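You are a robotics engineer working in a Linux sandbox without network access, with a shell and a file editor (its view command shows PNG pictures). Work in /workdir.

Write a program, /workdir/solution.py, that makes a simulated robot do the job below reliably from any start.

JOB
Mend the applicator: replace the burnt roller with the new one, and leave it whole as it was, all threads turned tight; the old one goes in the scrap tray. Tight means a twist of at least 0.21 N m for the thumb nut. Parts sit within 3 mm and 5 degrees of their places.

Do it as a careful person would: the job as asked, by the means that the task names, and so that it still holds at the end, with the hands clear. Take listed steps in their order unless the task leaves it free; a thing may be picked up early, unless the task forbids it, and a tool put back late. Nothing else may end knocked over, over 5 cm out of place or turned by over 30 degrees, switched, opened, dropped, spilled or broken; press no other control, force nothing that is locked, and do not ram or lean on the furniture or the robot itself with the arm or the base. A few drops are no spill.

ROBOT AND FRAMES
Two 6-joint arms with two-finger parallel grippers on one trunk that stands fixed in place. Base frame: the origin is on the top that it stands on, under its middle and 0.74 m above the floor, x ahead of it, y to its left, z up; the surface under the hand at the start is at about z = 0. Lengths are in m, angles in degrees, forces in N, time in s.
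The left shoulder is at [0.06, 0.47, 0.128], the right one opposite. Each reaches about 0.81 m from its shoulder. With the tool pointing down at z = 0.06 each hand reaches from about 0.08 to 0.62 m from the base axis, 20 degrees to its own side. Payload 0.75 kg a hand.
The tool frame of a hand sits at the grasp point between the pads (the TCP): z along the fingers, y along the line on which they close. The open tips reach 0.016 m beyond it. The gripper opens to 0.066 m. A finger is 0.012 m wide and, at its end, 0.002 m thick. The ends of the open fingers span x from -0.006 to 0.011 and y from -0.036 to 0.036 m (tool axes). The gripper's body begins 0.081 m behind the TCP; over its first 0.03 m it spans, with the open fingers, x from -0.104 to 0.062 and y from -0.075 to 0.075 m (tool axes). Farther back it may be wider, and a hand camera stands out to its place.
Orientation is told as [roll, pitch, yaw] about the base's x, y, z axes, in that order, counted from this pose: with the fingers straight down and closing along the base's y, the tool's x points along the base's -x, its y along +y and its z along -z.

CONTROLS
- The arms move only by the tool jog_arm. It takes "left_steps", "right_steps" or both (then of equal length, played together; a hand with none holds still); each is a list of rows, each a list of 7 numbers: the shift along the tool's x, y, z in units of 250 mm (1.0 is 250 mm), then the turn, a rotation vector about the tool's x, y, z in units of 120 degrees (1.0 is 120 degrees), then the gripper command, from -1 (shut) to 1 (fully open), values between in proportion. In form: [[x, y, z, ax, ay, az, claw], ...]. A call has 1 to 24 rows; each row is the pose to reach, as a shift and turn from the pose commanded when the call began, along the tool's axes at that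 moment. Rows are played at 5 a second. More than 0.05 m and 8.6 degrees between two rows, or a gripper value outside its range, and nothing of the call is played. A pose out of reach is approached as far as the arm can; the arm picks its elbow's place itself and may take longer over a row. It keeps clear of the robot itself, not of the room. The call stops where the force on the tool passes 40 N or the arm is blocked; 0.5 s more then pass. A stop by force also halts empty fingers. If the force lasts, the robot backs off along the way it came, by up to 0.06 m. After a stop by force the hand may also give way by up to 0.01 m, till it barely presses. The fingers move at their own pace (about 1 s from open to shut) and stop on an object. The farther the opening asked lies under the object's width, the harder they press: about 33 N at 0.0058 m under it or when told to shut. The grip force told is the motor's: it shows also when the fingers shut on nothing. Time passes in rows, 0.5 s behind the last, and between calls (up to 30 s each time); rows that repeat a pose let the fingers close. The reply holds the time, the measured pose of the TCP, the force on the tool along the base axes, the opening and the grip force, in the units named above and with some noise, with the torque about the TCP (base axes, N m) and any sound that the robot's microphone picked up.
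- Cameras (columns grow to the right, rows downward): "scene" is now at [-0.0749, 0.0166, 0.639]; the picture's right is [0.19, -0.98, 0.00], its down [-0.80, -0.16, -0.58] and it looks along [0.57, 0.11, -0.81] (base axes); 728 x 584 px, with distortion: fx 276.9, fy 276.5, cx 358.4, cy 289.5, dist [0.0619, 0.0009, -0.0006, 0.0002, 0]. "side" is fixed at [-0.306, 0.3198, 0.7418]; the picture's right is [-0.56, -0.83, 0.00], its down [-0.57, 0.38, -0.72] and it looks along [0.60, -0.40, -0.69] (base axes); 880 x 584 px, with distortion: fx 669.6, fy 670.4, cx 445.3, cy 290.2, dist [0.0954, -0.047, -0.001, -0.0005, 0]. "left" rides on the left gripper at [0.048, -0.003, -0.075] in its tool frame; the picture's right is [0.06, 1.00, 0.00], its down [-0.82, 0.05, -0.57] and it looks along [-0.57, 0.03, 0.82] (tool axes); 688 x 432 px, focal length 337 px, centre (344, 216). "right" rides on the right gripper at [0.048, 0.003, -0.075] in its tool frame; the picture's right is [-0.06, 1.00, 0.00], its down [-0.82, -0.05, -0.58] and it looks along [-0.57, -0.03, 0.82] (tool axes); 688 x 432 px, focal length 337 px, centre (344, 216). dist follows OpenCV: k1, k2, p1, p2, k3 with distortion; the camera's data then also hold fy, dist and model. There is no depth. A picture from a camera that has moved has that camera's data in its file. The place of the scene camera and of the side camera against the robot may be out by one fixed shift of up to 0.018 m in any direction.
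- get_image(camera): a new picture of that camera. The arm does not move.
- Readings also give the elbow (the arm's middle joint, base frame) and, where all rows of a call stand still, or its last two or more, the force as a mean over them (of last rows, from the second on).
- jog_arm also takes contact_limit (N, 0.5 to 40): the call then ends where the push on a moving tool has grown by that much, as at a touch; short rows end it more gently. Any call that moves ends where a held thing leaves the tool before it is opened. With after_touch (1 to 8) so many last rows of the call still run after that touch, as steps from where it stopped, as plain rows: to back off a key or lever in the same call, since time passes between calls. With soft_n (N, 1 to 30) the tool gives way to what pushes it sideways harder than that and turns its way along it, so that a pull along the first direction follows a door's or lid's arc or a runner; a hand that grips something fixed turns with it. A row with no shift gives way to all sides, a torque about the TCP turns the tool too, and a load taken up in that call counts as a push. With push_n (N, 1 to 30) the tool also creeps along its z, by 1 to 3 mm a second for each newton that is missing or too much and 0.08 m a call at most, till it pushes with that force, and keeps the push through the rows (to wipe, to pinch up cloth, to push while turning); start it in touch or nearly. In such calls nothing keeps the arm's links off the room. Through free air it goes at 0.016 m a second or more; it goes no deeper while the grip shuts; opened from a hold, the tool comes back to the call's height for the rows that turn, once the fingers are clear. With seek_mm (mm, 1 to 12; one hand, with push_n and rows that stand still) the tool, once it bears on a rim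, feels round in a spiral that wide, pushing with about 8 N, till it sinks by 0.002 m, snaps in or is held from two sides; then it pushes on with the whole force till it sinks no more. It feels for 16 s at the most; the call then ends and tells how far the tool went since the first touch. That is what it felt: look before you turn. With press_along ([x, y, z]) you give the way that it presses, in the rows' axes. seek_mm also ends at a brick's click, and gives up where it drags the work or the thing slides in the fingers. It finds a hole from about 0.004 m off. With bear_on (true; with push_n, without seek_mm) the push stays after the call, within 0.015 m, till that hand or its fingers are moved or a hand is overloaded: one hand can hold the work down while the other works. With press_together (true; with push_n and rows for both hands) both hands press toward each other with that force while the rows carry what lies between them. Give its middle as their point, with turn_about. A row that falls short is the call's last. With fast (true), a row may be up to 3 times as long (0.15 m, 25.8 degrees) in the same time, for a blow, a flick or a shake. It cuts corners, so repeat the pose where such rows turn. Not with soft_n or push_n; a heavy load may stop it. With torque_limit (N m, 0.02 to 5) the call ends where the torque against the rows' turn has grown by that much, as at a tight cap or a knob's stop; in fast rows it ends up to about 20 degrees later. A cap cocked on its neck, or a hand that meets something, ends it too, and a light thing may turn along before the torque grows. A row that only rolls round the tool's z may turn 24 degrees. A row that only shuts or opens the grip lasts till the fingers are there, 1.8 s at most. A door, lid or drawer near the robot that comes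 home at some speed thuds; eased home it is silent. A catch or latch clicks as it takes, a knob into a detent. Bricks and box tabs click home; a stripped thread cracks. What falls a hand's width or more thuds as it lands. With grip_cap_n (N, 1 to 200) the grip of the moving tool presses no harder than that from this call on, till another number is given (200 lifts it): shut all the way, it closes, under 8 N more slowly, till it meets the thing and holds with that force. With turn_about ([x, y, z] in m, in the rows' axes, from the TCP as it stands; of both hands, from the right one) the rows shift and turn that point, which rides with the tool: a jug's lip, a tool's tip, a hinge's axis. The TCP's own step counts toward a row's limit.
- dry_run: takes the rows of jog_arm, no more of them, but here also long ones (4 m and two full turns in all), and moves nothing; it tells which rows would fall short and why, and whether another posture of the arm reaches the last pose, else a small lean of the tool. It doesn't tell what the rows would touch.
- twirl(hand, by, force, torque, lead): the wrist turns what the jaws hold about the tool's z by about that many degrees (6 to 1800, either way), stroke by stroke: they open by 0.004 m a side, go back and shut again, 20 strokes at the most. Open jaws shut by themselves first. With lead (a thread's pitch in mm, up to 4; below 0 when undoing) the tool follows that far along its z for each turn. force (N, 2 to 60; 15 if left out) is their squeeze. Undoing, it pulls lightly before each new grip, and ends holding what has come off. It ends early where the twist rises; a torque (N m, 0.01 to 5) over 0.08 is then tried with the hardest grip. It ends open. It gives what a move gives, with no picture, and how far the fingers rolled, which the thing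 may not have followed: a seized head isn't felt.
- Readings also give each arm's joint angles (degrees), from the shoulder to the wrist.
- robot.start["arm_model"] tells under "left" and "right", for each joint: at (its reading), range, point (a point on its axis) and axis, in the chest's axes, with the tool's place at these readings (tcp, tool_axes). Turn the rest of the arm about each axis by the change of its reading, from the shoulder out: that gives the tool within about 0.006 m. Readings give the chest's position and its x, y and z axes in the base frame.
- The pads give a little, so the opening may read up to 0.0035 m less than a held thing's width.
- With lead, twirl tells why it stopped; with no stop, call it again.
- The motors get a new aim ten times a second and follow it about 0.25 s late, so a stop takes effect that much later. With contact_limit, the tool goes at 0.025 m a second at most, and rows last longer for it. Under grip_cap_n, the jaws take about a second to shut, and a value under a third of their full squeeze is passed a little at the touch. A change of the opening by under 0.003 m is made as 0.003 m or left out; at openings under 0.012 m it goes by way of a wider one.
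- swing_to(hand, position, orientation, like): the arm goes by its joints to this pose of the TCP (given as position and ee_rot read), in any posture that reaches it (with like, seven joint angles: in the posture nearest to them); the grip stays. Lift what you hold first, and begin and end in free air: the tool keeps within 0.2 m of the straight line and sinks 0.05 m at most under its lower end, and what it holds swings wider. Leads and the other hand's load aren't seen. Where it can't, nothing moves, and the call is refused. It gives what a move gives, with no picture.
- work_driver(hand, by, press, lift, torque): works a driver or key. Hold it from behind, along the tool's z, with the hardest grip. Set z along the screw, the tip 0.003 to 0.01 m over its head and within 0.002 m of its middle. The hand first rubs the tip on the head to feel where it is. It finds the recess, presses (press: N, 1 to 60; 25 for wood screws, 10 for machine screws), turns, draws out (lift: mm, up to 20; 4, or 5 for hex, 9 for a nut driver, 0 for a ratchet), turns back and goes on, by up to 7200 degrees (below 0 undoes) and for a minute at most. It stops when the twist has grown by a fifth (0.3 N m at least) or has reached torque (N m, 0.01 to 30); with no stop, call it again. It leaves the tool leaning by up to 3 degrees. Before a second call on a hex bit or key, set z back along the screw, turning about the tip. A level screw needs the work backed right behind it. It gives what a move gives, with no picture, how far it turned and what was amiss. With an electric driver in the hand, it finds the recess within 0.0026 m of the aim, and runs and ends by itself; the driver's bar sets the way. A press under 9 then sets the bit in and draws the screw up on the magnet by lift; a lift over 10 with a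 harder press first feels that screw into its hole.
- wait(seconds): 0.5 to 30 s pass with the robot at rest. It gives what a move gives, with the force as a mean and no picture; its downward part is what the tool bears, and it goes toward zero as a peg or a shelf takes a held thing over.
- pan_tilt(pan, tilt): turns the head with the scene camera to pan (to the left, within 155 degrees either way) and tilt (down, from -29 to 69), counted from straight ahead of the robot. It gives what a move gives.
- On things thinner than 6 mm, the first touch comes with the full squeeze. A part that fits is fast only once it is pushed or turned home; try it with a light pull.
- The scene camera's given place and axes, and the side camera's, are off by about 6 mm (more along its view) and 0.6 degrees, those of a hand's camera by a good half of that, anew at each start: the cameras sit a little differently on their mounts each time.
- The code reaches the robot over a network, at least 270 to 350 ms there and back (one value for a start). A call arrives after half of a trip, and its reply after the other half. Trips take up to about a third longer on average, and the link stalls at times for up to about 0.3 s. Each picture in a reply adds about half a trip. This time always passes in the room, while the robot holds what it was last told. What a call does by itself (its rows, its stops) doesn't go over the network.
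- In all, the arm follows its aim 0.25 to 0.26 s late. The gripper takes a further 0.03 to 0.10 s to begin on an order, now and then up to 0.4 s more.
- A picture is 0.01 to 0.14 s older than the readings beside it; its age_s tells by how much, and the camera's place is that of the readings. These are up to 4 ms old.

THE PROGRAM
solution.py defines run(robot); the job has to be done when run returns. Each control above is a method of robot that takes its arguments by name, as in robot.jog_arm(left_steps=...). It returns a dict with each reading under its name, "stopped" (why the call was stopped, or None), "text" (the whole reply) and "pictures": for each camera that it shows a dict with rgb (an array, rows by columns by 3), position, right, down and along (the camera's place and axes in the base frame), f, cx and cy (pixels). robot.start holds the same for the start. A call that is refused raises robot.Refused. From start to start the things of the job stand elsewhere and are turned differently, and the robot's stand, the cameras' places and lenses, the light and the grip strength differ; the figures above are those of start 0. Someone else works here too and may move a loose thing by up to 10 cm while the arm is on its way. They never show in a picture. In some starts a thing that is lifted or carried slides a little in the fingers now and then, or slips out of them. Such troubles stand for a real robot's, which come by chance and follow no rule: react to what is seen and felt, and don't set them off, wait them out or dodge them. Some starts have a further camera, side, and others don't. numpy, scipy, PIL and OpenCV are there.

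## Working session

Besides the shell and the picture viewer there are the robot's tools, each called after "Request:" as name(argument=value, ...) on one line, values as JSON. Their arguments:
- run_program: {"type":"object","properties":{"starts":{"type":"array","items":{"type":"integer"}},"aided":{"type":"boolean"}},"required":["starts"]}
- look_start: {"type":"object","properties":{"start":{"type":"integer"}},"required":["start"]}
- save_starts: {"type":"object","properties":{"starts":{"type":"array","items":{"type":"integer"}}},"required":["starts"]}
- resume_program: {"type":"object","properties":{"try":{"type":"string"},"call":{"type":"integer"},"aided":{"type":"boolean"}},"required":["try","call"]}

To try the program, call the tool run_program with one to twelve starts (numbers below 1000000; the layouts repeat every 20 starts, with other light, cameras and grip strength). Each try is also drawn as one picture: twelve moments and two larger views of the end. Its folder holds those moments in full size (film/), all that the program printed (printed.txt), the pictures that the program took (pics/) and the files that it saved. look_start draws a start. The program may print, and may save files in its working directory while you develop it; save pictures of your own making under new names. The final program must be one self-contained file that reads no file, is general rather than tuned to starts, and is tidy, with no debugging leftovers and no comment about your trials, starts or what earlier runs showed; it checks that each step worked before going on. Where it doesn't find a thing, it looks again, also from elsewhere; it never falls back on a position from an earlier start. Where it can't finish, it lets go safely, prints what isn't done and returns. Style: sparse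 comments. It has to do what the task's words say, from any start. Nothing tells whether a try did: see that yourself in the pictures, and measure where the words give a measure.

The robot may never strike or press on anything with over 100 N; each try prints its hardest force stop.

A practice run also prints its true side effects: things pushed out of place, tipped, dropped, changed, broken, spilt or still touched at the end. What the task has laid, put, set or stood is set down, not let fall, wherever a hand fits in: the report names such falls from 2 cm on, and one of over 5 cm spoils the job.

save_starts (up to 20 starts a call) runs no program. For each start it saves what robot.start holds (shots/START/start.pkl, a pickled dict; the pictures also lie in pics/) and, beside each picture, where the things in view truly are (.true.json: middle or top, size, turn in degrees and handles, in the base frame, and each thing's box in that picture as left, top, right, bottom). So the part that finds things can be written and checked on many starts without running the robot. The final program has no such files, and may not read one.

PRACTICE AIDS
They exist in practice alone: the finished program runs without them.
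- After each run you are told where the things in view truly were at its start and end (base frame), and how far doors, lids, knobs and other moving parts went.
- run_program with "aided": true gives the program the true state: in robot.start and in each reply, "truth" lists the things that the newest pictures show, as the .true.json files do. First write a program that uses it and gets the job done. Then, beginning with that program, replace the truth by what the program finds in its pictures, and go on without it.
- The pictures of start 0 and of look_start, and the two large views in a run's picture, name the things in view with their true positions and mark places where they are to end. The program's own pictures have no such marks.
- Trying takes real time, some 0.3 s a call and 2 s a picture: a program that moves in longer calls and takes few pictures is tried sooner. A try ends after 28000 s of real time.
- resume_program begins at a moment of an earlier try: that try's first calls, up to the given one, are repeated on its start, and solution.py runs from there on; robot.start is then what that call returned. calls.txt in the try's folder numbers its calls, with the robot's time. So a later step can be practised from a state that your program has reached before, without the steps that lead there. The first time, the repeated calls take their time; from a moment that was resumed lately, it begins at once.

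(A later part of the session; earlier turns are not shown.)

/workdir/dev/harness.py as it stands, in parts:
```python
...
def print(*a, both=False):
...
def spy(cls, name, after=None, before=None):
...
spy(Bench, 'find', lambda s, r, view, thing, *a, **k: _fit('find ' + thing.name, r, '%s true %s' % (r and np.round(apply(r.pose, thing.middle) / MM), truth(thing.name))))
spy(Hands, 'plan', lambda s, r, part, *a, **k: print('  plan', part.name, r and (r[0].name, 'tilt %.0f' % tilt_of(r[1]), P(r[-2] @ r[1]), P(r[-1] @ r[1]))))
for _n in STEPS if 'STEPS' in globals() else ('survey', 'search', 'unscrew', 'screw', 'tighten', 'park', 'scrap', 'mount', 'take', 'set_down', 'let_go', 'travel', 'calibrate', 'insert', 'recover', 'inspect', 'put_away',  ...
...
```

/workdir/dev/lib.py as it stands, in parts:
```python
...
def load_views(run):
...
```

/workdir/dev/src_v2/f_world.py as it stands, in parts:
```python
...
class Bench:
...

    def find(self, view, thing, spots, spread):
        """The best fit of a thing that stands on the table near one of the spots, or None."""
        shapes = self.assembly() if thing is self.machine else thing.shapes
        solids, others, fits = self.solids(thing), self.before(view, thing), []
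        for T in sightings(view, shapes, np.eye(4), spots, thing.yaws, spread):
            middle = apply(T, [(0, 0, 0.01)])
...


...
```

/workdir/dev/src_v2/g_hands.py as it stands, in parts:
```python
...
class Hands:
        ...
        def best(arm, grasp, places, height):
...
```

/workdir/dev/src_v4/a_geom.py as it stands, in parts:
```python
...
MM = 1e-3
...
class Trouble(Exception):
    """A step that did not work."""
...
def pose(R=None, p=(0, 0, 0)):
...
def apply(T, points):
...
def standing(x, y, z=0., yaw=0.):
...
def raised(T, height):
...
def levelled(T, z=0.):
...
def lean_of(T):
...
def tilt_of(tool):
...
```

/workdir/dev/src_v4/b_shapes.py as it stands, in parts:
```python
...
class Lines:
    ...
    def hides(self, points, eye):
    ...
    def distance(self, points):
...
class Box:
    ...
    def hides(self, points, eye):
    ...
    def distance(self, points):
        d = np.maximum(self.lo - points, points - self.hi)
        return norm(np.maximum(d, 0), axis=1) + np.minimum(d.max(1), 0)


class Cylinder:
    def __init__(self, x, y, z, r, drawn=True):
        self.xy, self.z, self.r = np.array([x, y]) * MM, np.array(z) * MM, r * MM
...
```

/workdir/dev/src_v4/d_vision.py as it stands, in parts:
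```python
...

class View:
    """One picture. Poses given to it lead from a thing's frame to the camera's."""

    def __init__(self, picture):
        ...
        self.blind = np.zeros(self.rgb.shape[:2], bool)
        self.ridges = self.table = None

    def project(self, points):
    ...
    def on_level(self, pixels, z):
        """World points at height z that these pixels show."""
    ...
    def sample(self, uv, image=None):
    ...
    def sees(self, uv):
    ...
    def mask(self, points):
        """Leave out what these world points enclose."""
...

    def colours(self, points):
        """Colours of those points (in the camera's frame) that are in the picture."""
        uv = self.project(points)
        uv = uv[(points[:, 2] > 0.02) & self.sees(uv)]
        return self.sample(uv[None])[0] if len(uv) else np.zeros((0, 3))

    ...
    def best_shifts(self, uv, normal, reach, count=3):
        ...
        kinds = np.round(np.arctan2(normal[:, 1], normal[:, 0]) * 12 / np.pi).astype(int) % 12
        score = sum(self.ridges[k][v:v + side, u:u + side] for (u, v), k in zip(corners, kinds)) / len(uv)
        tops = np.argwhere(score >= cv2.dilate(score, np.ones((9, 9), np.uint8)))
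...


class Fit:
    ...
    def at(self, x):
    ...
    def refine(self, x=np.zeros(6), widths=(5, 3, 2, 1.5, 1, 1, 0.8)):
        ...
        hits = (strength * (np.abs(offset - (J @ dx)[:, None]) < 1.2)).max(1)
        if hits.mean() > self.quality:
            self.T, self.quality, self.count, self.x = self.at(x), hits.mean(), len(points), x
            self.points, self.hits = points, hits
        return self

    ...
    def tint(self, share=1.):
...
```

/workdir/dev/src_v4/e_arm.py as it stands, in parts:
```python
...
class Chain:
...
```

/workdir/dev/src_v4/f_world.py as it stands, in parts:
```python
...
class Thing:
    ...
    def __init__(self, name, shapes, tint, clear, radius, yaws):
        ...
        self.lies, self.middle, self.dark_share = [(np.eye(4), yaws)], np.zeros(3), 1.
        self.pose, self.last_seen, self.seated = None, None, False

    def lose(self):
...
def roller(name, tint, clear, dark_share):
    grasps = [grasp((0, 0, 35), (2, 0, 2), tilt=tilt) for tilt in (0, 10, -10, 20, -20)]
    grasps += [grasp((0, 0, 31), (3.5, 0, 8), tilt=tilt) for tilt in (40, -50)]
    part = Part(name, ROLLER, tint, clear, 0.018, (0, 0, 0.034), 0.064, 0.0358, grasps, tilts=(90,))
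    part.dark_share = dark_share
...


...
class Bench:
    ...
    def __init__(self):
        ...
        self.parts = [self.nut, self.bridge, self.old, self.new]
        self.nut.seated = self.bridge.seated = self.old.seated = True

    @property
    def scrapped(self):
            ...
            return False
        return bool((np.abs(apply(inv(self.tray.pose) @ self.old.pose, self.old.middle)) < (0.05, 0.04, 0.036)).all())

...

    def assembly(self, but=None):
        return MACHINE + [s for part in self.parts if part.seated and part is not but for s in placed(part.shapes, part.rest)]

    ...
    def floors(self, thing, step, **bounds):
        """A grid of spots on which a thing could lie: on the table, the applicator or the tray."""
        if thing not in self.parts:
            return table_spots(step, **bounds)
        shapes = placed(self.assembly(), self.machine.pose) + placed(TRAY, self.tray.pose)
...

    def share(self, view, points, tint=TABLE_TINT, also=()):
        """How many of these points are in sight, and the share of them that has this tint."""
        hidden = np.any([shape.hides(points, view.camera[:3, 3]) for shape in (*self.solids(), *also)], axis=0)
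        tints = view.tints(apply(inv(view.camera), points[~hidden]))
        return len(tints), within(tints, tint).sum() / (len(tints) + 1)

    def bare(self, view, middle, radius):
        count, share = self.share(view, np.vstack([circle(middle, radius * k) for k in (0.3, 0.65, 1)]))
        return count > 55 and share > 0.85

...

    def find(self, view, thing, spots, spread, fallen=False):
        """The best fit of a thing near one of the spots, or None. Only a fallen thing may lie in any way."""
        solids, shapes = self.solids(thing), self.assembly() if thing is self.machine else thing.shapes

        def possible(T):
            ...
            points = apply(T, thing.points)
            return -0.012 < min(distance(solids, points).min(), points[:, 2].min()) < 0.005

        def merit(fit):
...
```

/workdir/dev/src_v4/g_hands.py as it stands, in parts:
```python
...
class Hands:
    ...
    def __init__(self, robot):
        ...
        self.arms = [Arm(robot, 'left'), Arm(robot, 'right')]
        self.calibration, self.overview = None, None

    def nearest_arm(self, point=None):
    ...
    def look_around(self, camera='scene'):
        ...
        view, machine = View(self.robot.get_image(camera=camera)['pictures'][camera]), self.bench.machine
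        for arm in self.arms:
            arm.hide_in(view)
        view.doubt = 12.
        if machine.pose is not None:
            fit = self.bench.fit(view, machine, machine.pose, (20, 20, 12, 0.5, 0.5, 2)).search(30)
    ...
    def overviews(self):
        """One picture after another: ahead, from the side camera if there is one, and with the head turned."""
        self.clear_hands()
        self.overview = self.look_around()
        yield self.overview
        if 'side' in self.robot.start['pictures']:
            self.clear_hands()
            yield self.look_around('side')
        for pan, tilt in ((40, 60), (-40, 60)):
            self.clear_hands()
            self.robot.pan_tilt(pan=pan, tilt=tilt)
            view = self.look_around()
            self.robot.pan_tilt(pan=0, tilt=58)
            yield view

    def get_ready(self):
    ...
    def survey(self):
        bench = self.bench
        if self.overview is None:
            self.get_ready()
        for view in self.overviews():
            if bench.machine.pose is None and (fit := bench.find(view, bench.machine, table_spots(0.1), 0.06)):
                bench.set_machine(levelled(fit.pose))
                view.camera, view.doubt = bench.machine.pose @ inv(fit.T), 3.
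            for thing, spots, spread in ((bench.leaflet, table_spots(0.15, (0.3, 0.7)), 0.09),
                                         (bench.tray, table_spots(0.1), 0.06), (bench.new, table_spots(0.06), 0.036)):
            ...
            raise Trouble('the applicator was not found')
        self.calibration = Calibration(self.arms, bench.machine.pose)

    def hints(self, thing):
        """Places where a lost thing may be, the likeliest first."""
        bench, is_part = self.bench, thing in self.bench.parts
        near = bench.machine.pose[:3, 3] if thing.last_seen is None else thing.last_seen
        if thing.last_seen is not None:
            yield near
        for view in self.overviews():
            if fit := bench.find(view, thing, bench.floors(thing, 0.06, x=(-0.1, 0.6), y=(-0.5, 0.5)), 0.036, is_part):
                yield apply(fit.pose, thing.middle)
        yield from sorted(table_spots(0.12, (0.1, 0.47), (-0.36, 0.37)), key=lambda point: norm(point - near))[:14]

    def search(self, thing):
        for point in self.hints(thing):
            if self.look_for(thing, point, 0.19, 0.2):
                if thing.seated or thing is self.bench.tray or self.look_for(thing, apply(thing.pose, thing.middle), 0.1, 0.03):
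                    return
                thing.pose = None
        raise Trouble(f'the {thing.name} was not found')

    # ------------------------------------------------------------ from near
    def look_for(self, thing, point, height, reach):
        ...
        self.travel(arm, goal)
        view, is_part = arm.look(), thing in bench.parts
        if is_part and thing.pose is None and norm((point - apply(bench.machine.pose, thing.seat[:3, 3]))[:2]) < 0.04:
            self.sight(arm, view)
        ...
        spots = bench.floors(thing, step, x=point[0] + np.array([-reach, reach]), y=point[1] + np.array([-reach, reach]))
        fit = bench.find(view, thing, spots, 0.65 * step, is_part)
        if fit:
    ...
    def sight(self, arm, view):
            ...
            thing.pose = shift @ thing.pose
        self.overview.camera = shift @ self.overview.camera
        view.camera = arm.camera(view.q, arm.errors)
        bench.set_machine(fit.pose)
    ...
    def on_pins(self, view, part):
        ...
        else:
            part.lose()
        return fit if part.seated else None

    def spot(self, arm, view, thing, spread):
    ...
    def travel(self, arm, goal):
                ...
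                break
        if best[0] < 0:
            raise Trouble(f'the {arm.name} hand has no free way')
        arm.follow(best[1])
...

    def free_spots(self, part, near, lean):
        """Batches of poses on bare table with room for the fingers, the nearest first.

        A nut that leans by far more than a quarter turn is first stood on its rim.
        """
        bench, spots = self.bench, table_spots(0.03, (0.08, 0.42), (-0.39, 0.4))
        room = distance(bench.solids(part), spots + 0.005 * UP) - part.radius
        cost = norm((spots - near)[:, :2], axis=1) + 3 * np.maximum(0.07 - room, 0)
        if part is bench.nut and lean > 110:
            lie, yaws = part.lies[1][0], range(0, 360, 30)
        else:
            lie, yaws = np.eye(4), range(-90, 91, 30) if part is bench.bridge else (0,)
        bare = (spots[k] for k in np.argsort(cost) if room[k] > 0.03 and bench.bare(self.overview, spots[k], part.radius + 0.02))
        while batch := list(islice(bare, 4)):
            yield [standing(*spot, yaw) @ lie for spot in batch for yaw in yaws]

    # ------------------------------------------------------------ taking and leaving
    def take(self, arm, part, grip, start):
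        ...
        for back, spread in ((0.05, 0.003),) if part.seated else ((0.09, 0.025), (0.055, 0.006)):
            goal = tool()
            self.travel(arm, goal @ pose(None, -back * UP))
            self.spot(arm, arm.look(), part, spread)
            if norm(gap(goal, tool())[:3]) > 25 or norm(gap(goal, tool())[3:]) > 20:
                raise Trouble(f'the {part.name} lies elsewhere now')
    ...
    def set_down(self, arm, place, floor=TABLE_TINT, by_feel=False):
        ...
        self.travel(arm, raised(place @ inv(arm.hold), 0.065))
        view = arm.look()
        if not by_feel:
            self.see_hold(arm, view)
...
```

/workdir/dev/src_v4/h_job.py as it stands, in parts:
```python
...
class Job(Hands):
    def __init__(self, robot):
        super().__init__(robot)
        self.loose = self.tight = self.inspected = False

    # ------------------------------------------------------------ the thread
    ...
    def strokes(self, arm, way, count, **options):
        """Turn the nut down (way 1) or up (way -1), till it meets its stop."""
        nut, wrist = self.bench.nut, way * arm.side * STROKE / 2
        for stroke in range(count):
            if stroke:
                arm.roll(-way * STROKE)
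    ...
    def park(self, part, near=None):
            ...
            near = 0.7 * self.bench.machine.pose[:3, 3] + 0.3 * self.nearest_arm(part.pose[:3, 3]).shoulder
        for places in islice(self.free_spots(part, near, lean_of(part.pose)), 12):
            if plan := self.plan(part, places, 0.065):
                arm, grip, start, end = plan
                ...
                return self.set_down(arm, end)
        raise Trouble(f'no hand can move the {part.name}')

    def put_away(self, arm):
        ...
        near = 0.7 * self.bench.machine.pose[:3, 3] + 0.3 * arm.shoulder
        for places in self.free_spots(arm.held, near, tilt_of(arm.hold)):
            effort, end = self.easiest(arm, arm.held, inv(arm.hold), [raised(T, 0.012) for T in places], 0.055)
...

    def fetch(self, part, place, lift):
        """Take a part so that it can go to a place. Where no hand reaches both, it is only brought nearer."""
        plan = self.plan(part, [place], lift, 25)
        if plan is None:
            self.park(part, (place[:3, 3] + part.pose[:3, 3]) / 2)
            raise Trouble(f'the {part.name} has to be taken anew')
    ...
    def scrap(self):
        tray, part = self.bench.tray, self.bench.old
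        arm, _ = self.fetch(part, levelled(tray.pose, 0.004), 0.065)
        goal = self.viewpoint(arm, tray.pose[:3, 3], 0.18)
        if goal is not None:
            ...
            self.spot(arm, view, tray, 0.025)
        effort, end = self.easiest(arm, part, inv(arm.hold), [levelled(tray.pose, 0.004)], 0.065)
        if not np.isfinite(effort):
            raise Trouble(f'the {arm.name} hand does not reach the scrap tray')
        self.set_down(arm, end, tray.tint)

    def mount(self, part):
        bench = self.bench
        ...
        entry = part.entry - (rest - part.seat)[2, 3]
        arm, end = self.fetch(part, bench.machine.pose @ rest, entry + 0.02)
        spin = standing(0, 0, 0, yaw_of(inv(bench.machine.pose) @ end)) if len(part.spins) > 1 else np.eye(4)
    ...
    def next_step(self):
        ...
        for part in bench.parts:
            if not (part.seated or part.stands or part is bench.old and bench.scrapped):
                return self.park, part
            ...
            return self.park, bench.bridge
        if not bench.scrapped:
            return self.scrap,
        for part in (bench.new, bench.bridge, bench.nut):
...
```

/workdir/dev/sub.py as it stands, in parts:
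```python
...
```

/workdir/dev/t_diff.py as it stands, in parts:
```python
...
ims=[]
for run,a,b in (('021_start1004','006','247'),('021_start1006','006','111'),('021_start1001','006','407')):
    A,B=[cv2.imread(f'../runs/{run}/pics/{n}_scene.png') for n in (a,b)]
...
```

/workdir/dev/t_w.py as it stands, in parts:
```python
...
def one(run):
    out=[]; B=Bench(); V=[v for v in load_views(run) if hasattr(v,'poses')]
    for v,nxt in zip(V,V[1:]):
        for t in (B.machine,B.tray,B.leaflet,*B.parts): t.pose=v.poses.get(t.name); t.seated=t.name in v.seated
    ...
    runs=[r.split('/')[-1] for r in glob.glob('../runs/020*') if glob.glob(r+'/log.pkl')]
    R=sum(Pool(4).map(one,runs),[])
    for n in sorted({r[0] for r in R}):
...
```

```bash
ps aux | grep t_w | head; kill -- -$(cat /tmp/bash_jobs.1000/a8ca68eafd0f/pid); cat /tmp/bash_jobs.1000/a8ca68eafd0f/stderr; free -m
```

```text
agent     1206  0.0  0.0   4320  2668 ?        S    08:55   0:00 grep t_w
               total        used        free      shared  buff/cache   available
Mem:            3984         880        3195          13          66        3104
Swap:              0           0           0
```

```bash
cd /workdir/dev; sed -i 's/^    for v,nxt in zip(V,V\[1:\]):/    while V:\n        v=V.pop()/; s/R=sum(Pool(4).map(one,runs),\[\])/R=sum(Pool(2).map(one,runs),[])/' t_w.py; time OMP_NUM_THREADS=1 timeout 400 python3 t_w.py
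```

```text
bridge 39 old [0.67 0.72 0.83] new [0.67 0.72 0.83] diff [-0.01 -0.    0.02] w 0.85
bridge held 36 old [0.78 0.81 0.86] new [0.78 0.81 0.85] diff [-0.02 -0.    0.01] w 0.79
burnt roller 9 old [0.48 0.48 0.57] new [0.48 0.49 0.58] diff [-0.    0.    0.01] w 0.6
burnt roller held 27 old [0.66 0.69 0.77] new [0.66 0.68 0.75] diff [-0.04 -0.02  0.02] w 0.69
new roller 20 old [0.48 0.54 0.59] new [0.48 0.55 0.61] diff [-0.01  0.    0.04] w 0.61
new roller held 18 old [0.66 0.71 0.77] new [0.67 0.72 0.76] diff [-0.02 -0.    0.05] w 0.69
scrap tray 26 old [0.49 0.58 0.66] new [0.5  0.58 0.66] diff [-0.04  0.01  0.04] w 0.86
thumb nut 105 old [0.58 0.62 0.69] new [0.53 0.6  0.7 ] diff [-0.06 -0.    0.06] w 0.76
thumb nut held 36 old [0.45 0.6  0.69] new [0.49 0.6  0.69] diff [-0.01 -0.    0.05] w 0.88
real	0m19.564s
user	0m33.063s
sys	0m1.593s
```

```bash
cd /workdir/dev; cat > e1.py <<'E'
from sub import sub
# outline weights
sub('d','''class View:
    """One picture.''','''def shares(uv):
    """Each point's share of an outline; edges that coincide in the picture count once."""
    weights = 1 / np.exp(-((uv[:, None] - uv) ** 2).sum(-1) / 8).sum(1)
    return weights / weights.sum()


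class View:
    """One picture.''')
sub('d','''        score = sum(self.ridges[k][v:v + side, u:u + side] for (u, v), k in zip(corners, kinds)) / len(uv)''',
'''        score = sum(self.ridges[k][v:v + side, u:u + side] * w for (u, v), k, w in zip(corners, kinds, shares(uv).tolist()))''')
sub('d','''        if hits.mean() > self.quality:
            self.T, self.quality, self.count, self.x = self.at(x), hits.mean(), len(points), x
''','''        quality = hits @ shares(uv)
        if quality > self.quality:
            self.T, self.quality, self.count, self.x = self.at(x), quality, len(points), x
''')
sub('d','''        self.ridges = self.table = None
''','''        self.ridges = self.table = self.same = None
''')
sub('d','''    def colours(self, points):''','''    def compare(self, earlier):
        """Note where nothing has changed since an earlier picture. Tells the pixels of what has, the largest first."""
        now, then = (np.log(cv2.GaussianBlur(view.rgb, (0, 0), 1.2) + 12) for view in (self, earlier))
        change = np.abs(now - then).max(2)
        sure = cv2.dilate(np.uint8(self.blind | earlier.blind), np.ones((7, 7))) == 0
        self.same = np.float32(sure & (cv2.dilate(change, np.ones((5, 5))) < 0.07))
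        _, _, stats, middles = cv2.connectedComponentsWithStats(np.uint8(sure & (change > 0.14)))
        areas = stats[:, cv2.CC_STAT_AREA]
        return [middles[k] for k in np.argsort(-areas) if k and areas[k] > 15]

    def colours(self, points):''')

sub('f','''        self.pose, self.last_seen, self.seated = None, None, False
''','''        self.pose, self.last_seen, self.seated, self.handled = None, None, False, False
''')
sub('f','''        self.nut.seated = self.bridge.seated = self.old.seated = True
''','''        self.nut.seated = self.bridge.seated = self.old.seated = True
        self.first = self.overview = None  # the head camera's first and latest pictures
''')
sub('f','''        return bool((np.abs(apply(inv(self.tray.pose) @ self.old.pose, self.old.middle)) < (0.05, 0.04, 0.036)).all())''',
'''        middle = apply(inv(levelled(self.tray.pose)) @ self.old.pose, self.old.middle)
        return bool((np.abs(middle) < (0.05, 0.04, 0.042)).all())''')
sub('f','''    def share(self, view, points, tint=TABLE_TINT, also=()):
        """How many of these points are in sight, and the share of them that has this tint."""
        hidden = np.any([shape.hides(points, view.camera[:3, 3]) for shape in (*self.solids(), *also)], axis=0)
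        tints = view.tints(apply(inv(view.camera), points[~hidden]))
        return len(tints), within(tints, tint).sum() / (len(tints) + 1)
''','''    def in_sight(self, view, points, shapes):
        hidden = np.any([shape.hides(points, view.camera[:3, 3]) for shape in shapes], axis=0)
        return apply(inv(view.camera), points[~hidden])

    def share(self, view, points, tint=TABLE_TINT, also=()):
        """How many of these points are in sight, and the share of them that has this tint."""
        tints = view.tints(self.in_sight(view, points, [*self.solids(), *also]))
        return len(tints), within(tints, tint).sum() / (len(tints) + 1)

    def news(self):
        """Places where the overview shows something that no known part accounts for."""
        for part in self.parts:
            if part.pose is not None:
                self.overview.mask(apply(part.pose, part.points))
        places = [self.overview.on_level(pixel, 0.02)[0] for pixel in self.overview.compare(self.first)]
        return [place for place in places if -0.05 < place[0] < 0.65 and abs(place[1]) < 0.5]

    def ruled_out(self, part, T):
        """Whether the overview shows that nothing has come to lie at this pose."""
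        view, points = self.overview, apply(T, part.middle + 0.6 * (part.points - part.middle))
        if view.same is None:
            return False
        return view.colours(self.in_sight(view, points, self.solids(part)), view.same).sum() > 0.5 * len(points)
''')
sub('d','''    def colours(self, points):
        """Colours of those points (in the camera's frame) that are in the picture."""
        uv = self.project(points)
        uv = uv[(points[:, 2] > 0.02) & self.sees(uv)]
        return self.sample(uv[None])[0] if''','''    def colours(self, points, image=None):
        """Colours of those points (in the camera's frame) that are in the picture."""
        uv = self.project(points)
        uv = uv[(points[:, 2] > 0.02) & self.sees(uv)]
        return self.sample(uv[None], image)[0] if''')
sub('f','''    def bare(self, view, middle, radius):
        count, share = self.share(view, np''','''    def bare(self, middle, radius):
        count, share = self.share(self.overview, np''')
sub('f','''        if thing not in self.parts:
            return table_spots(step, **bounds)''','''        if not thing.handled:
            return table_spots(step, **bounds)''')
sub('f','''    def find(self, view, thing, spots, spread, fallen=False):
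        """The best fit of a thing near one of the spots, or None. Only a fallen thing may lie in any way."""
        solids, shapes = self.solids(thing), self.assembly() if thing is self.machine else thing.shapes
''','''    def find(self, view, thing, spots, spread):
        """The best fit of a thing near one of the spots, or None. What was handled may have fallen, and lie in any way."""
        solids, shapes = self.solids(thing), self.assembly() if thing is self.machine else thing.shapes
        fallen = thing.handled
''')
sub('f','''            return -0.012 < min(distance(solids, points).min(), points[:, 2].min()) < 0.005
''','''            return -0.012 < min(distance(solids, points).min(), points[:, 2].min()) < 0.005 and not self.ruled_out(thing, T)
''')

sub('g','''        self.calibration, self.overview = None, None
''','''        self.calibration = None
''')
sub('g','''        self.clear_hands()
        self.overview = self.look_around()
        yield self.overview
''','''        self.clear_hands()
        self.bench.overview = self.look_around()
        yield self.bench.overview
''')
sub('g','''        for pan, tilt in ((40, 60), (-40, 60)):
            self.clear_hands()
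            self.robot.pan_tilt(pan=pan, tilt=tilt)
            view = self.look_around()
            self.robot.pan_tilt(pan=0, tilt=58)
            yield view
''','''        pan, tilt = self.robot.start['head pan, tilt']
        for aside in (40, -40):
            self.clear_hands()
            self.robot.pan_tilt(pan=aside, tilt=60)
            view = self.look_around()
            self.robot.pan_tilt(pan=pan, tilt=tilt)
            yield view
''')
sub('g','''        if self.overview is None:
            self.get_ready()''','''        if bench.overview is None:
            self.get_ready()''')
sub('g','''        self.calibration = Calibration(self.arms, bench.machine.pose)
''','''        self.calibration, bench.first = Calibration(self.arms, bench.machine.pose), bench.overview
''')
sub('g','''        bench, is_part = self.bench, thing in self.bench.parts
        near = bench.machine.pose[:3, 3] if thing.last_seen is None else thing.last_seen
        if thing.last_seen is not None:
            yield near
        for view in self.overviews():
            if fit := bench.find(view, thing, bench.floors(thing, 0.06, x=(-0.1, 0.6), y=(-0.5, 0.5)), 0.036, is_part):
                yield apply(fit.pose, thing.middle)
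''','''        bench = self.bench
        near = bench.machine.pose[:3, 3] if thing.last_seen is None else thing.last_seen
        for view in self.overviews():
            if view is bench.overview and thing.last_seen is not None:
                yield from bench.news()[:3] + [near]
            if fit := bench.find(view, thing, bench.floors(thing, 0.06), 0.036):
                yield apply(fit.pose, thing.middle)
''')
sub('g','''            if self.look_for(thing, point, 0.19, 0.2):''','''            if self.look_for(thing, point, 0.19, 0.14):''')
sub('g','''        view, is_part = arm.look(), thing in bench.parts
        if is_part and thing.pose is None and norm((point - apply(bench.machine.pose, thing.seat[:3, 3]))[:2]) < 0.04:''',
'''        view = arm.look()
        if thing in bench.parts and thing.pose is None and norm((point - (bench.machine.pose @ thing.seat)[:3, 3])[:2]) < 0.04:''')
sub('g','''0.65 * step, is_part)''','''0.65 * step)''')
sub('g','''        self.overview.camera = shift @ self.overview.camera
''','''        bench.overview.camera = shift @ bench.overview.camera
''')
sub('g','''        if best[0] < 0:
''','''        if best[0] < min(0, self.room(arm, [arm.tool], arm.width, solids).min() - 0.002):
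''')
sub('g','''    def free_spots(self, part, near, lean):
        """Batches of poses on bare table with room for the fingers, the nearest first.

        A nut that leans by far more than a quarter turn is first stood on its rim.
        """
''','''    def rightable(self, part, T):
        """Whether a part at this pose can be stood up in one go."""
        grips = [grip for grip in part.grasps if tilt_of(grip) < 56]
        return any(np.isfinite(self.easiest(arm, part, grip, [T], 0.06)[0]) for arm, grip in product(self.arms, grips))

    def free_spots(self, part, near):
        """Batches of poses on bare table with room for the fingers, the nearest first: upright ones, then lying ones."""
''')
sub('g','''        if part is bench.nut and lean > 110:
            lie, yaws = part.lies[1][0], range(0, 360, 30)
        else:
            lie, yaws = np.eye(4), range(-90, 91, 30) if part is bench.bridge else (0,)
        bare = (spots[k] for k in np.argsort(cost) if room[k] > 0.03 and bench.bare(self.overview, spots[k], part.radius + 0.02))
        while batch := list(islice(bare, 4)):
            yield [standing(*spot, yaw) @ lie for spot in batch for yaw in yaws]
''','''        bare = (spots[k] for k in np.argsort(cost) if room[k] > 0.03 and bench.bare(spots[k], part.radius + 0.02))
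        bare = list(islice(bare, 48))
        for k in range(0, len(bare), 4):
            yield [standing(*spot, yaw) for spot in bare[k:k + 4] for yaw in (range(-90, 91, 30) if part is bench.bridge else (0,))]
        for spot, (lie, yaws) in product(bare[:24:3], part.lies[1:2]):
            yield [T for yaw in yaws[::2] if self.rightable(part, T := standing(*spot, yaw) @ lie)]
''')
sub('g','''        goal = tool()
        arm.move(raised(goal, 0.035), pace=10)
''','''        goal = tool()
        self.bench.touch(part)
        arm.move(raised(goal, 0.035), pace=10)
''')
sub('f','''    def assembly(self, but=None):''','''    def touch(self, part):
        """From now on the part may lie anywhere, and its place in the first picture tells nothing."""
        part.handled = True
        self.first.mask(apply(part.pose, part.points))

    def assembly(self, but=None):''')
sub('g','''            self.overview = self.look_around()
            raise Trouble(f'the place''','''            self.bench.overview = self.look_around()
            raise Trouble(f'the place''')
sub('f','''    grasps += [grasp((0, 0, 31), (3.5, 0, 8), tilt=tilt) for tilt in (40, -50)]
''','''    grasps += [grasp((0, 0, 31), (3.5, 0, 8), tilt=tilt) for tilt in (40, -50)] + [grasp((0, 0, 26), (3, 0, 8), tilt=90)]
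''')

sub('h','''        self.loose = self.tight = self.inspected = False
''','''        self.loose = self.tight = self.laid = self.inspected = False
''')
sub('h','''        for places in islice(self.free_spots(part, near, lean_of(part.pose)), 12):
''','''        for places in self.free_spots(part, near):
''')
sub('h','''        raise Trouble(f'no hand can move the {part.name}')
''','''        part.lose()
        raise Trouble(f'no hand can move the {part.name}')
''')
sub('h','''self.free_spots(arm.held, near, tilt_of(arm.hold)):''','''self.free_spots(arm.held, near):''')
sub('h','''    def fetch(self, part, place, lift):
        """Take a part so that it can go to a place. Where no hand reaches both, it is only brought nearer."""
        plan = self.plan(part, [place], lift, 25)
        if plan is None:
            self.park(part, (place[:3, 3] + part.pose[:3, 3]) / 2)''','''    def fetch(self, part, places, lift):
        """Take a part so that it can go to one of the places. Where no hand reaches both, it is only brought nearer."""
        plan = self.plan(part, places, lift, 25 if part.seated or part.stands else 180)
        if plan is None:
            self.park(part, (places[0][:3, 3] + part.pose[:3, 3]) / 2)''')
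sub('h','''        arm, _ = self.fetch(part, levelled(tray.pose, 0.004), 0.065)
''','''
        def places():
            return [levelled(tray.pose, 0.004) @ standing(0, 0, 0, yaw) @ lie for lie, yaws in part.lies for yaw in yaws]

        self.laid = self.bench.scrapped  # where it has fallen in, it is set down anew if a hand can take it
        arm, _ = self.fetch(part, places(), 0.065)
''')
sub('h','''inv(arm.hold), [levelled(tray.pose, 0.004)], 0.065)''','''inv(arm.hold), places(), 0.065)''')
sub('h','''        self.set_down(arm, end, tray.tint)
''','''        self.set_down(arm, end, tray.tint)
        self.laid = True
''')
sub('h','''self.fetch(part, bench.machine.pose @ rest, entry + 0.02)''','''self.fetch(part, [bench.machine.pose @ rest], entry + 0.02)''')
sub('h','''            if not (part.seated or part.stands or part is bench.old and bench.scrapped):''','''            if not (part.seated or part.stands or part is bench.old):''')
sub('h','''        if not bench.scrapped:
''','''        if not (bench.scrapped and self.laid):
''')
sub('h','''        for arm in self.arms:
            with suppress(Trouble):
                if arm.held:
                    height''','''        for arm in self.arms:
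            with suppress(Trouble):
                if arm.held:
                    height''')
sub('b','''np.minimum(d.max(1), 0)



class Placed''','''np.minimum(d.max(1), 0)


class Placed''')
E
python3 e1.py; grep -n "overview" ../src/*.py harness.py | grep -v "bench.overview\|overviews" ; cat build.sh
```

```text
../src/f_world.py:110:        self.first = self.overview = None  # the head camera's first and latest pictures
../src/f_world.py:163:        """Places where the overview shows something that no known part accounts for."""
../src/f_world.py:166:                self.overview.mask(apply(part.pose, part.points))
../src/f_world.py:167:        places = [self.overview.on_level(pixel, 0.02)[0] for pixel in self.overview.compare(self.first)]
../src/f_world.py:171:        """Whether the overview shows that nothing has come to lie at this pose."""
../src/f_world.py:172:        view, points = self.overview, apply(T, part.middle + 0.6 * (part.points - part.middle))
../src/f_world.py:178:        count, share = self.share(self.overview, np.vstack([circle(middle, radius * k) for k in (0.3, 0.65, 1)]))
#!/bin/bash
# usage: build.sh [extra files...]  -> solution.py
cd /workdir; cat src/[a-y]_*.py "$@" > solution.py; python3 -m py_compile solution.py && wc -l solution.py; rm -rf __pycache__
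```

```bash
cd /workdir/dev; python3 - <<'E'
from sub import sub
sub('h','''        nut, wrist = self.bench.nut, way * arm.side * STROKE / 2
''','''        nut, wrist = self.bench.nut, way * arm.side * STROKE / 2
        self.bench.touch(nut)
''')
sub('g','''                thing.pose = None
        raise Trouble''','''                thing.pose = None
        thing.handled = thing in self.bench.parts
        raise Trouble''')
sub('dev/harness.py','''spy(Hands, 'plan',''','''spy(Bench, 'news', lambda s, r: print('  #%d news' % STATE['n'], np.round(np.array(r) / MM).tolist()))
spy(Hands, 'plan',''')
E
./build.sh dev/harness.py
cat > t_find.py <<'E'
from lib import *
for run in ('021_start1000','021_start1005','021_start1004'):
    V=load_views(run); B=Bench(); lines=open(f'../runs/{run}/detail.txt').read().split('\n')
    ns=[int(l.split()[0][1:]) for l in lines if 'find new roller' in l]
    for v in V:
        if v.n in ns and hasattr(v,'poses'):
            for t in (B.machine,B.tray,B.leaflet,*B.parts): t.pose=v.poses.get(t.name); t.seated=t.name in v.seated
            B.new.pose=None; B.new.handled=True; B.overview=v
            p=v.on_level(np.array([344,120.]),0)[0]
            f=B.find(v,B.new,B.floors(B.new,.04,x=p[0]+np.array([-.16,.16]),y=p[1]+np.array([-.16,.16])),.026)
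            print(run,v.n,f and (round(f.quality,2),f.count,apply(f.pose,B.new.middle).round(3),round(lean_of(f.pose))),[t['centre'] for t in v.truth if t['name']=='new roller' and 'centre' in t])
E
time python3 t_find.py
```

```text
1766 solution.py
021_start1000 184 (np.float64(0.46), 102, array([ 0.305, -0.149,  0.025]), 90) [[0.318, -0.281, 0.018]]
021_start1000 187 (np.float64(0.51), 76, array([0.258, 0.016, 0.094]), 90) [[0.318, -0.281, 0.018]]
021_start1000 196 (np.float64(0.37), 110, array([ 0.254, -0.04 ,  0.053]), 0) [[0.318, -0.281, 0.018]]
021_start1000 199 (np.float64(0.52), 81, array([0.266, 0.008, 0.094]), 90) [[0.318, -0.281, 0.018]]
021_start1005 151 (np.float64(0.55), 46, array([0.329, 0.082, 0.057]), 90) [[0.194, 0.012, 0.018]]
021_start1005 154 (np.float64(0.51), 99, array([0.336, 0.087, 0.059]), 90) [[0.194, 0.012, 0.018]]
021_start1005 169 (np.float64(0.79), 36, array([0.194, 0.013, 0.018]), 90) [[0.194, 0.012, 0.018]]
021_start1005 172 (np.float64(0.45), 79, array([0.193, 0.014, 0.018]), 90) [[0.194, 0.012, 0.018]]
021_start1004 203 None []
021_start1004 206 (np.float64(0.55), 24, array([ 0.469, -0.163,  0.022]), 107) []
021_start1004 211 (np.float64(0.72), 22, array([-0.099,  0.046,  0.025]), 0) []
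real	0m32.507s
user	0m32.988s
sys	0m0.467s
```

Request:
run_program(starts=[40000,40001,40002,40003,30004,30005,30006,30007], aided=true)

```text
start 40000: the program ran to its end; ended at 658 s after 345 calls; force stops 0; side effects: none; picture: runs/022_start40000/film.png
truly, at the start (base frame, m): new roller middle [0.334, -0.236, 0.026], turned 151.0 degrees; bearing bridge middle [0.28, -0.075, 0.093], turned -90.0 degrees; thumb nut middle [0.28, -0.086, 0.109], turned -90.0 degrees; burnt roller middle [0.28, -0.04, 0.06], turned -90.0 degrees; scrap tray top [0.153, 0.215, 0.004], turned -104.0 degrees; applicator leaflet middle [0.5, 0.078, 0.133], turned -79.0 degrees; scrap tray middle [0.153, 0.215, 0.015], turned -104.0 degrees
truly, at the end (base frame, m): new roller middle [0.28, -0.04, 0.06], turned -148.0 degrees; bearing bridge middle [0.28, -0.075, 0.093], turned -90.0 degrees; thumb nut middle [0.28, -0.086, 0.109], turned 16.0 degrees; burnt roller middle [0.151, 0.212, 0.03], turned -74.0 degrees; scrap tray top [0.153, 0.214, 0.004], turned -104.0 degrees; scrap tray middle [0.153, 0.214, 0.015], turned -104.0 degrees; applicator leaflet middle [0.5, 0.078, 0.133], turned -79.0 degrees
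drops {('new roller', False): 53}
DROP #154 new roller at [328.1 -240.7 78.1 | yaw -148.9 lean 0.5]
!! #155 Trouble in follow: the new roller slipped from the fingers
calls 345 pictures 48 cpu 37 time 657.0

start 40001: the program ran to its end; ended at 760 s after 379 calls; force stops 0; side effects: none; picture: runs/022_start40001/film.png
truly, at the start (base frame, m): new roller middle [0.19, -0.222, 0.026], turned 37.0 degrees; bearing bridge middle [0.28, -0.075, 0.093], turned -90.0 degrees; thumb nut middle [0.28, -0.086, 0.109], turned -90.0 degrees; burnt roller middle [0.28, -0.04, 0.06], turned -90.0 degrees; scrap tray top [0.198, 0.196, 0.004], turned -82.0 degrees; applicator leaflet middle [0.455, -0.173, 0.133], turned -93.0 degrees; scrap tray middle [0.198, 0.196, 0.015], turned -82.0 degrees
truly, at the end (base frame, m): new roller middle [0.28, -0.04, 0.06], turned -30.0 degrees; bearing bridge middle [0.28, -0.075, 0.093], turned -90.0 degrees; thumb nut middle [0.28, -0.086, 0.109], turned 159.0 degrees; burnt roller middle [0.201, 0.193, 0.03], turned -52.0 degrees; scrap tray top [0.198, 0.196, 0.004], turned -82.0 degrees; scrap tray middle [0.198, 0.196, 0.015], turned -82.0 degrees; applicator leaflet middle [0.455, -0.173, 0.133], turned -93.0 degrees
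drops {('new roller', False): 165}
DROP #153 new roller at [226.1 -112.5 132.9 | yaw -98.1 lean 0.6]
!! #154 Trouble in follow: the new roller slipped from the fingers
calls 379 pictures 57 cpu 45 time 759.3

start 40002: the program ran to its end; ended at 385 s after 186 calls; force stops 0; side effects: none; picture: runs/022_start40002/film.png
truly, at the start (base frame, m): new roller middle [0.325, -0.265, 0.026], turned 16.0 degrees; bearing bridge middle [0.28, -0.025, 0.093], turned -90.0 degrees; thumb nut middle [0.28, -0.036, 0.109], turned -90.0 degrees; burnt roller middle [0.28, 0.01, 0.06], turned -90.0 degrees; scrap tray top [0.159, 0.186, 0.004], turned -124.0 degrees; scrap tray middle [0.159, 0.186, 0.015], turned -124.0 degrees; applicator leaflet middle [0.567, 0.093, 0.133], turned -91.0 degrees
truly, at the end (base frame, m): new roller middle [0.293, -0.239, 0.018], turned -52.0 degrees; bearing bridge middle [0.191, -0.303, 0.006], turned -150.0 degrees; thumb nut middle [0.164, -0.181, 0.01], turned -3.0 degrees; burnt roller middle [0.162, 0.183, 0.03], turned -49.0 degrees; scrap tray top [0.159, 0.186, 0.004], turned -124.0 degrees; scrap tray middle [0.159, 0.186, 0.015], turned -124.0 degrees
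drops {('new roller', False): 186}
DROP #156 new roller at [336.4 -167.6 170.7 | yaw -134.8 lean 9.6]
!! #157 Trouble in follow: the new roller slipped from the fingers
!! #172 Trouble in travel: the right hand does not reach [ 0.25 -0.28  0.09]
!! #174 Trouble in travel: the right hand does not reach [ 0.25 -0.28  0.09]
!! #176 Trouble in travel: the right hand does not reach [ 0.25 -0.28  0.09]
!! #177 Trouble in travel: the right hand does not reach [ 0.25 -0.28  0.09]
!! #178 Trouble in travel: the right hand does not reach [ 0.25 -0.28  0.09]
!! #179 Trouble in travel: the right hand does not reach [ 0.25 -0.28  0.09]
!! #180 Trouble in travel: the right hand does not reach [ 0.25 -0.28  0.09]
!! #181 Trouble in travel: the right hand does not reach [ 0.25 -0.28  0.09]
!! #182 Trouble in travel: the right hand does not reach [ 0.25 -0.28  0.09]
!! #183 Trouble in travel: the right hand does not reach [ 0.25 -0.28  0.09]
!! #184 Trouble in travel: the right hand does not reach [ 0.25 -0.28  0.09]
!! #185 Trouble in travel: the right hand does not reach [ 0.25 -0.28  0.09]
calls 186 pictures 29 cpu 37 time 385.2

start 40003: the program ran to its end; ended at 808 s after 405 calls; force stops 0; side effects: none; picture: runs/022_start40003/film.png
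truly, at the start (base frame, m): new roller middle [0.298, -0.224, 0.026], turned -58.0 degrees; bearing bridge middle [0.18, -0.075, 0.093], turned -90.0 degrees; thumb nut middle [0.18, -0.086, 0.109], turned -90.0 degrees; burnt roller middle [0.18, -0.04, 0.06], turned -90.0 degrees; scrap tray top [0.228, 0.222, 0.004], turned -122.0 degrees; applicator leaflet middle [0.472, -0.036, 0.133], turned -92.0 degrees; scrap tray middle [0.228, 0.222, 0.015], turned -122.0 degrees
truly, at the end (base frame, m): new roller middle [0.18, -0.04, 0.06], turned 34.0 degrees; bearing bridge middle [0.18, -0.075, 0.093], turned -90.0 degrees; thumb nut middle [0.18, -0.086, 0.109], turned 11.0 degrees; burnt roller middle [0.229, 0.219, 0.03], turned -63.0 degrees; scrap tray top [0.228, 0.222, 0.004], turned -122.0 degrees; scrap tray middle [0.228, 0.222, 0.015], turned -122.0 degrees; applicator leaflet middle [0.472, -0.036, 0.133], turned -92.0 degrees
drops {('new roller', False): 84}
DROP #159 new roller at [300.2 -222.9 148.6 | yaw -119.8 lean 0.7]
!! #160 Trouble in follow: the new roller slipped from the fingers
calls 405 pictures 62 cpu 46 time 808.3

start 30004: the program ran to its end; ended at 734 s after 373 calls; force stops 0; side effects: none; picture: runs/022_start30004/film.png
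truly, at the start (base frame, m): new roller middle [0.384, -0.148, 0.026], turned 155.0 degrees; bearing bridge middle [0.28, -0.025, 0.093], turned -90.0 degrees; thumb nut middle [0.28, -0.036, 0.109], turned -90.0 degrees; burnt roller middle [0.28, 0.01, 0.06], turned -90.0 degrees; scrap tray top [0.167, 0.286, 0.004], turned -117.0 degrees; scrap tray middle [0.167, 0.286, 0.015], turned -117.0 degrees; applicator leaflet middle [0.593, -0.004, 0.133], turned -97.0 degrees
truly, at the end (base frame, m): new roller middle [0.28, 0.01, 0.06], turned -178.0 degrees; bearing bridge middle [0.28, -0.025, 0.093], turned -89.0 degrees; thumb nut middle [0.28, -0.036, 0.109], turned 7.0 degrees; burnt roller middle [0.171, 0.283, 0.03], turned -71.0 degrees; scrap tray top [0.167, 0.285, 0.004], turned -117.0 degrees; scrap tray middle [0.167, 0.285, 0.015], turned -117.0 degrees
drops {('burnt roller', True): 71}
DROP #134 burnt roller at [281.6 5.0 131.8 | yaw 89.6 lean 0.2]
!! #135 Trouble in follow: the burnt roller slipped from the fingers
calls 373 pictures 47 cpu 34 time 733.5

start 30005: the program ran to its end; ended at 445 s after 234 calls; force stops 13, the hardest at 48 N; side effects: none; picture: runs/022_start30005/film.png
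truly, at the start (base frame, m): new roller middle [0.223, -0.028, 0.026], turned 75.0 degrees; bearing bridge middle [0.33, 0.025, 0.093], turned -90.0 degrees; thumb nut middle [0.33, 0.014, 0.109], turned -90.0 degrees; burnt roller middle [0.33, 0.06, 0.06], turned -90.0 degrees; scrap tray top [0.327, 0.338, 0.004], turned -75.0 degrees; scrap tray middle [0.327, 0.338, 0.015], turned -75.0 degrees; applicator leaflet middle [0.623, 0.088, 0.133], turned -82.0 degrees
truly, at the end (base frame, m): new roller middle [0.223, -0.028, 0.026], turned 75.0 degrees; bearing bridge middle [0.107, 0.113, 0.006], turned -90.0 degrees; thumb nut middle [0.167, 0.203, 0.01], turned 153.0 degrees; burnt roller middle [0.232, 0.238, 0.026], turned 152.0 degrees; scrap tray top [0.327, 0.338, 0.004], turned -75.0 degrees; scrap tray middle [0.327, 0.338, 0.015], turned -75.0 degrees
after the stop); the commanded pose is now the measured one
!! #161 Trouble in travel: the left hand has no free way
!! #164 Trouble in follow: the left arm was stopped: stopped in row 3 (left hand): the force on the tool passed its limit at 40 N (the readings are from after the stop); the commanded pose is now the measured one
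!! #168 Trouble in follow: the left arm was stopped: stopped in row 3 (left hand): the force on the tool passed its limit at 48 N (the readings are from after the stop); the commanded pose is now the measured one
!! #172 Trouble in follow: the left arm was stopped: stopped in row 3 (left hand): the force on the tool passed its limit at 40 N (the readings are from after the stop); the commanded pose is now the measured one
!! #173 Trouble in follow: the left arm was stopped: stopped in row 4 (left hand): the force on the tool passed its limit at 40 N (the readings are from after the stop); the commanded pose is now the measured one
!! #176 Trouble in follow: the left arm was stopped: stopped in row 3 (left hand): the force on the tool passed its limit at 40 N (the readings are from after the stop); the commanded pose is now the measured one
!! #180 Trouble in follow: the left arm was stopped: stopped in row 3 (left hand): the force on the tool passed its limit at 40 N (the readings are from after the stop); the commanded pose is now the measured one
!! #184 Trouble in follow: the left arm was stopped: stopped in row 3 (left hand): the force on the tool passed its limit at 40 N (the readings are from after the stop); the commanded pose is now the measured one
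!! #188 Trouble in follow: the left arm was stopped: stopped in row 3 (left hand): the force on the tool passed its limit at 40 N (the readings are from after the stop); the commanded pose is now the measured one
!! #192 Trouble in follow: the left arm was stopped: stopped in row 3 (left hand): the force on the tool passed its limit at 40 N (the readings are from after the stop); the commanded pose is now the measured one
!! #196 Trouble in follow: the left arm was stopped: stopped in row 3 (left hand): the force on the tool passed its limit at 40 N (the readings are from after the stop); the commanded pose is now the measured one
!! #200 Trouble in follow: the left arm was stopped: stopped in row 3 (left hand): the force on the tool passed its limit at 40 N (the readings are from after the stop); the commanded pose is now the measured one
calls 234 pictures 37 cpu 33 time 445.2

start 30006: the program ran to its end; ended at 969 s after 489 calls; force stops 0; side effects: none; picture: runs/022_start30006/film.png
truly, at the start (base frame, m): new roller middle [0.264, -0.206, 0.026], turned -175.0 degrees; bearing bridge middle [0.28, -0.075, 0.093], turned -90.0 degrees; thumb nut middle [0.28, -0.086, 0.109], turned -90.0 degrees; burnt roller middle [0.28, -0.04, 0.06], turned -90.0 degrees; scrap tray top [0.241, 0.249, 0.004], turned -101.0 degrees; applicator leaflet middle [0.473, 0.037, 0.133], turned -91.0 degrees; scrap tray middle [0.241, 0.249, 0.015], turned -101.0 degrees
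truly, at the end (base frame, m): new roller middle [0.28, -0.04, 0.06], turned -134.0 degrees; bearing bridge middle [0.28, -0.075, 0.093], turned -89.0 degrees; thumb nut middle [0.111, -0.234, 0.01], turned 150.0 degrees; burnt roller middle [0.242, 0.246, 0.03], turned -57.0 degrees; scrap tray top [0.241, 0.249, 0.004], turned -101.0 degrees; scrap tray middle [0.241, 0.249, 0.015], turned -101.0 degrees; applicator leaflet middle [0.473, 0.037, 0.133], turned -91.0 degrees
drops {('burnt roller', True): 78}
!! #81 Trouble in follow: the thumb nut slipped from the fingers
DROP #196 burnt roller at [276.1 -41.9 131.5 | yaw 104.9 lean 10.0]
!! #197 Trouble in follow: the burnt roller slipped from the fingers
!! #295 Trouble in follow: the bridge slipped from the fingers
!! #310 Trouble in park: no hand can move the bridge
!! #323 Trouble in park: no hand can move the bridge
!! #336 Trouble in park: no hand can move the bridge
!! #349 Trouble in park: no hand can move the bridge
!! #362 Trouble in park: no hand can move the bridge
!! #375 Trouble in park: no hand can move the bridge
!! #388 Trouble in park: no hand can move the bridge
!! #401 Trouble in park: no hand can move the bridge
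!! #427 Trouble in follow: the bridge slipped from the fingers
!! #487 Trouble in spot: the thumb nut is not where it was
calls 489 pictures 100 cpu 127 time 968.6

start 30007: the program ran to its end; ended at 673 s after 339 calls; force stops 0; side effects: none; picture: runs/022_start30007/film.png
truly, at the start (base frame, m): new roller middle [0.112, -0.057, 0.026], turned 33.0 degrees; bearing bridge middle [0.23, -0.025, 0.093], turned -90.0 degrees; thumb nut middle [0.23, -0.036, 0.109], turned -90.0 degrees; burnt roller middle [0.23, 0.01, 0.06], turned -90.0 degrees; scrap tray top [0.171, 0.282, 0.004], turned -105.0 degrees; applicator leaflet middle [0.448, -0.089, 0.133], turned -80.0 degrees; scrap tray middle [0.171, 0.282, 0.015], turned -105.0 degrees
truly, at the end (base frame, m): new roller middle [0.23, 0.01, 0.06], turned 19.0 degrees; bearing bridge middle [0.23, -0.025, 0.093], turned -90.0 degrees; thumb nut middle [0.23, -0.036, 0.109], turned 134.0 degrees; burnt roller middle [0.175, 0.28, 0.03], turned -30.0 degrees; scrap tray top [0.171, 0.282, 0.004], turned -105.0 degrees; scrap tray middle [0.171, 0.282, 0.015], turned -105.0 degrees; applicator leaflet middle [0.448, -0.089, 0.133], turned -80.0 degrees
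drops {('burnt roller', True): 101}
DROP #126 burnt roller at [239.1 8.1 156.2 | yaw 89.8 lean 0.3]
!! #127 Trouble in follow: the burnt roller slipped from the fingers
calls 339 pictures 46 cpu 33 time 672.1
```

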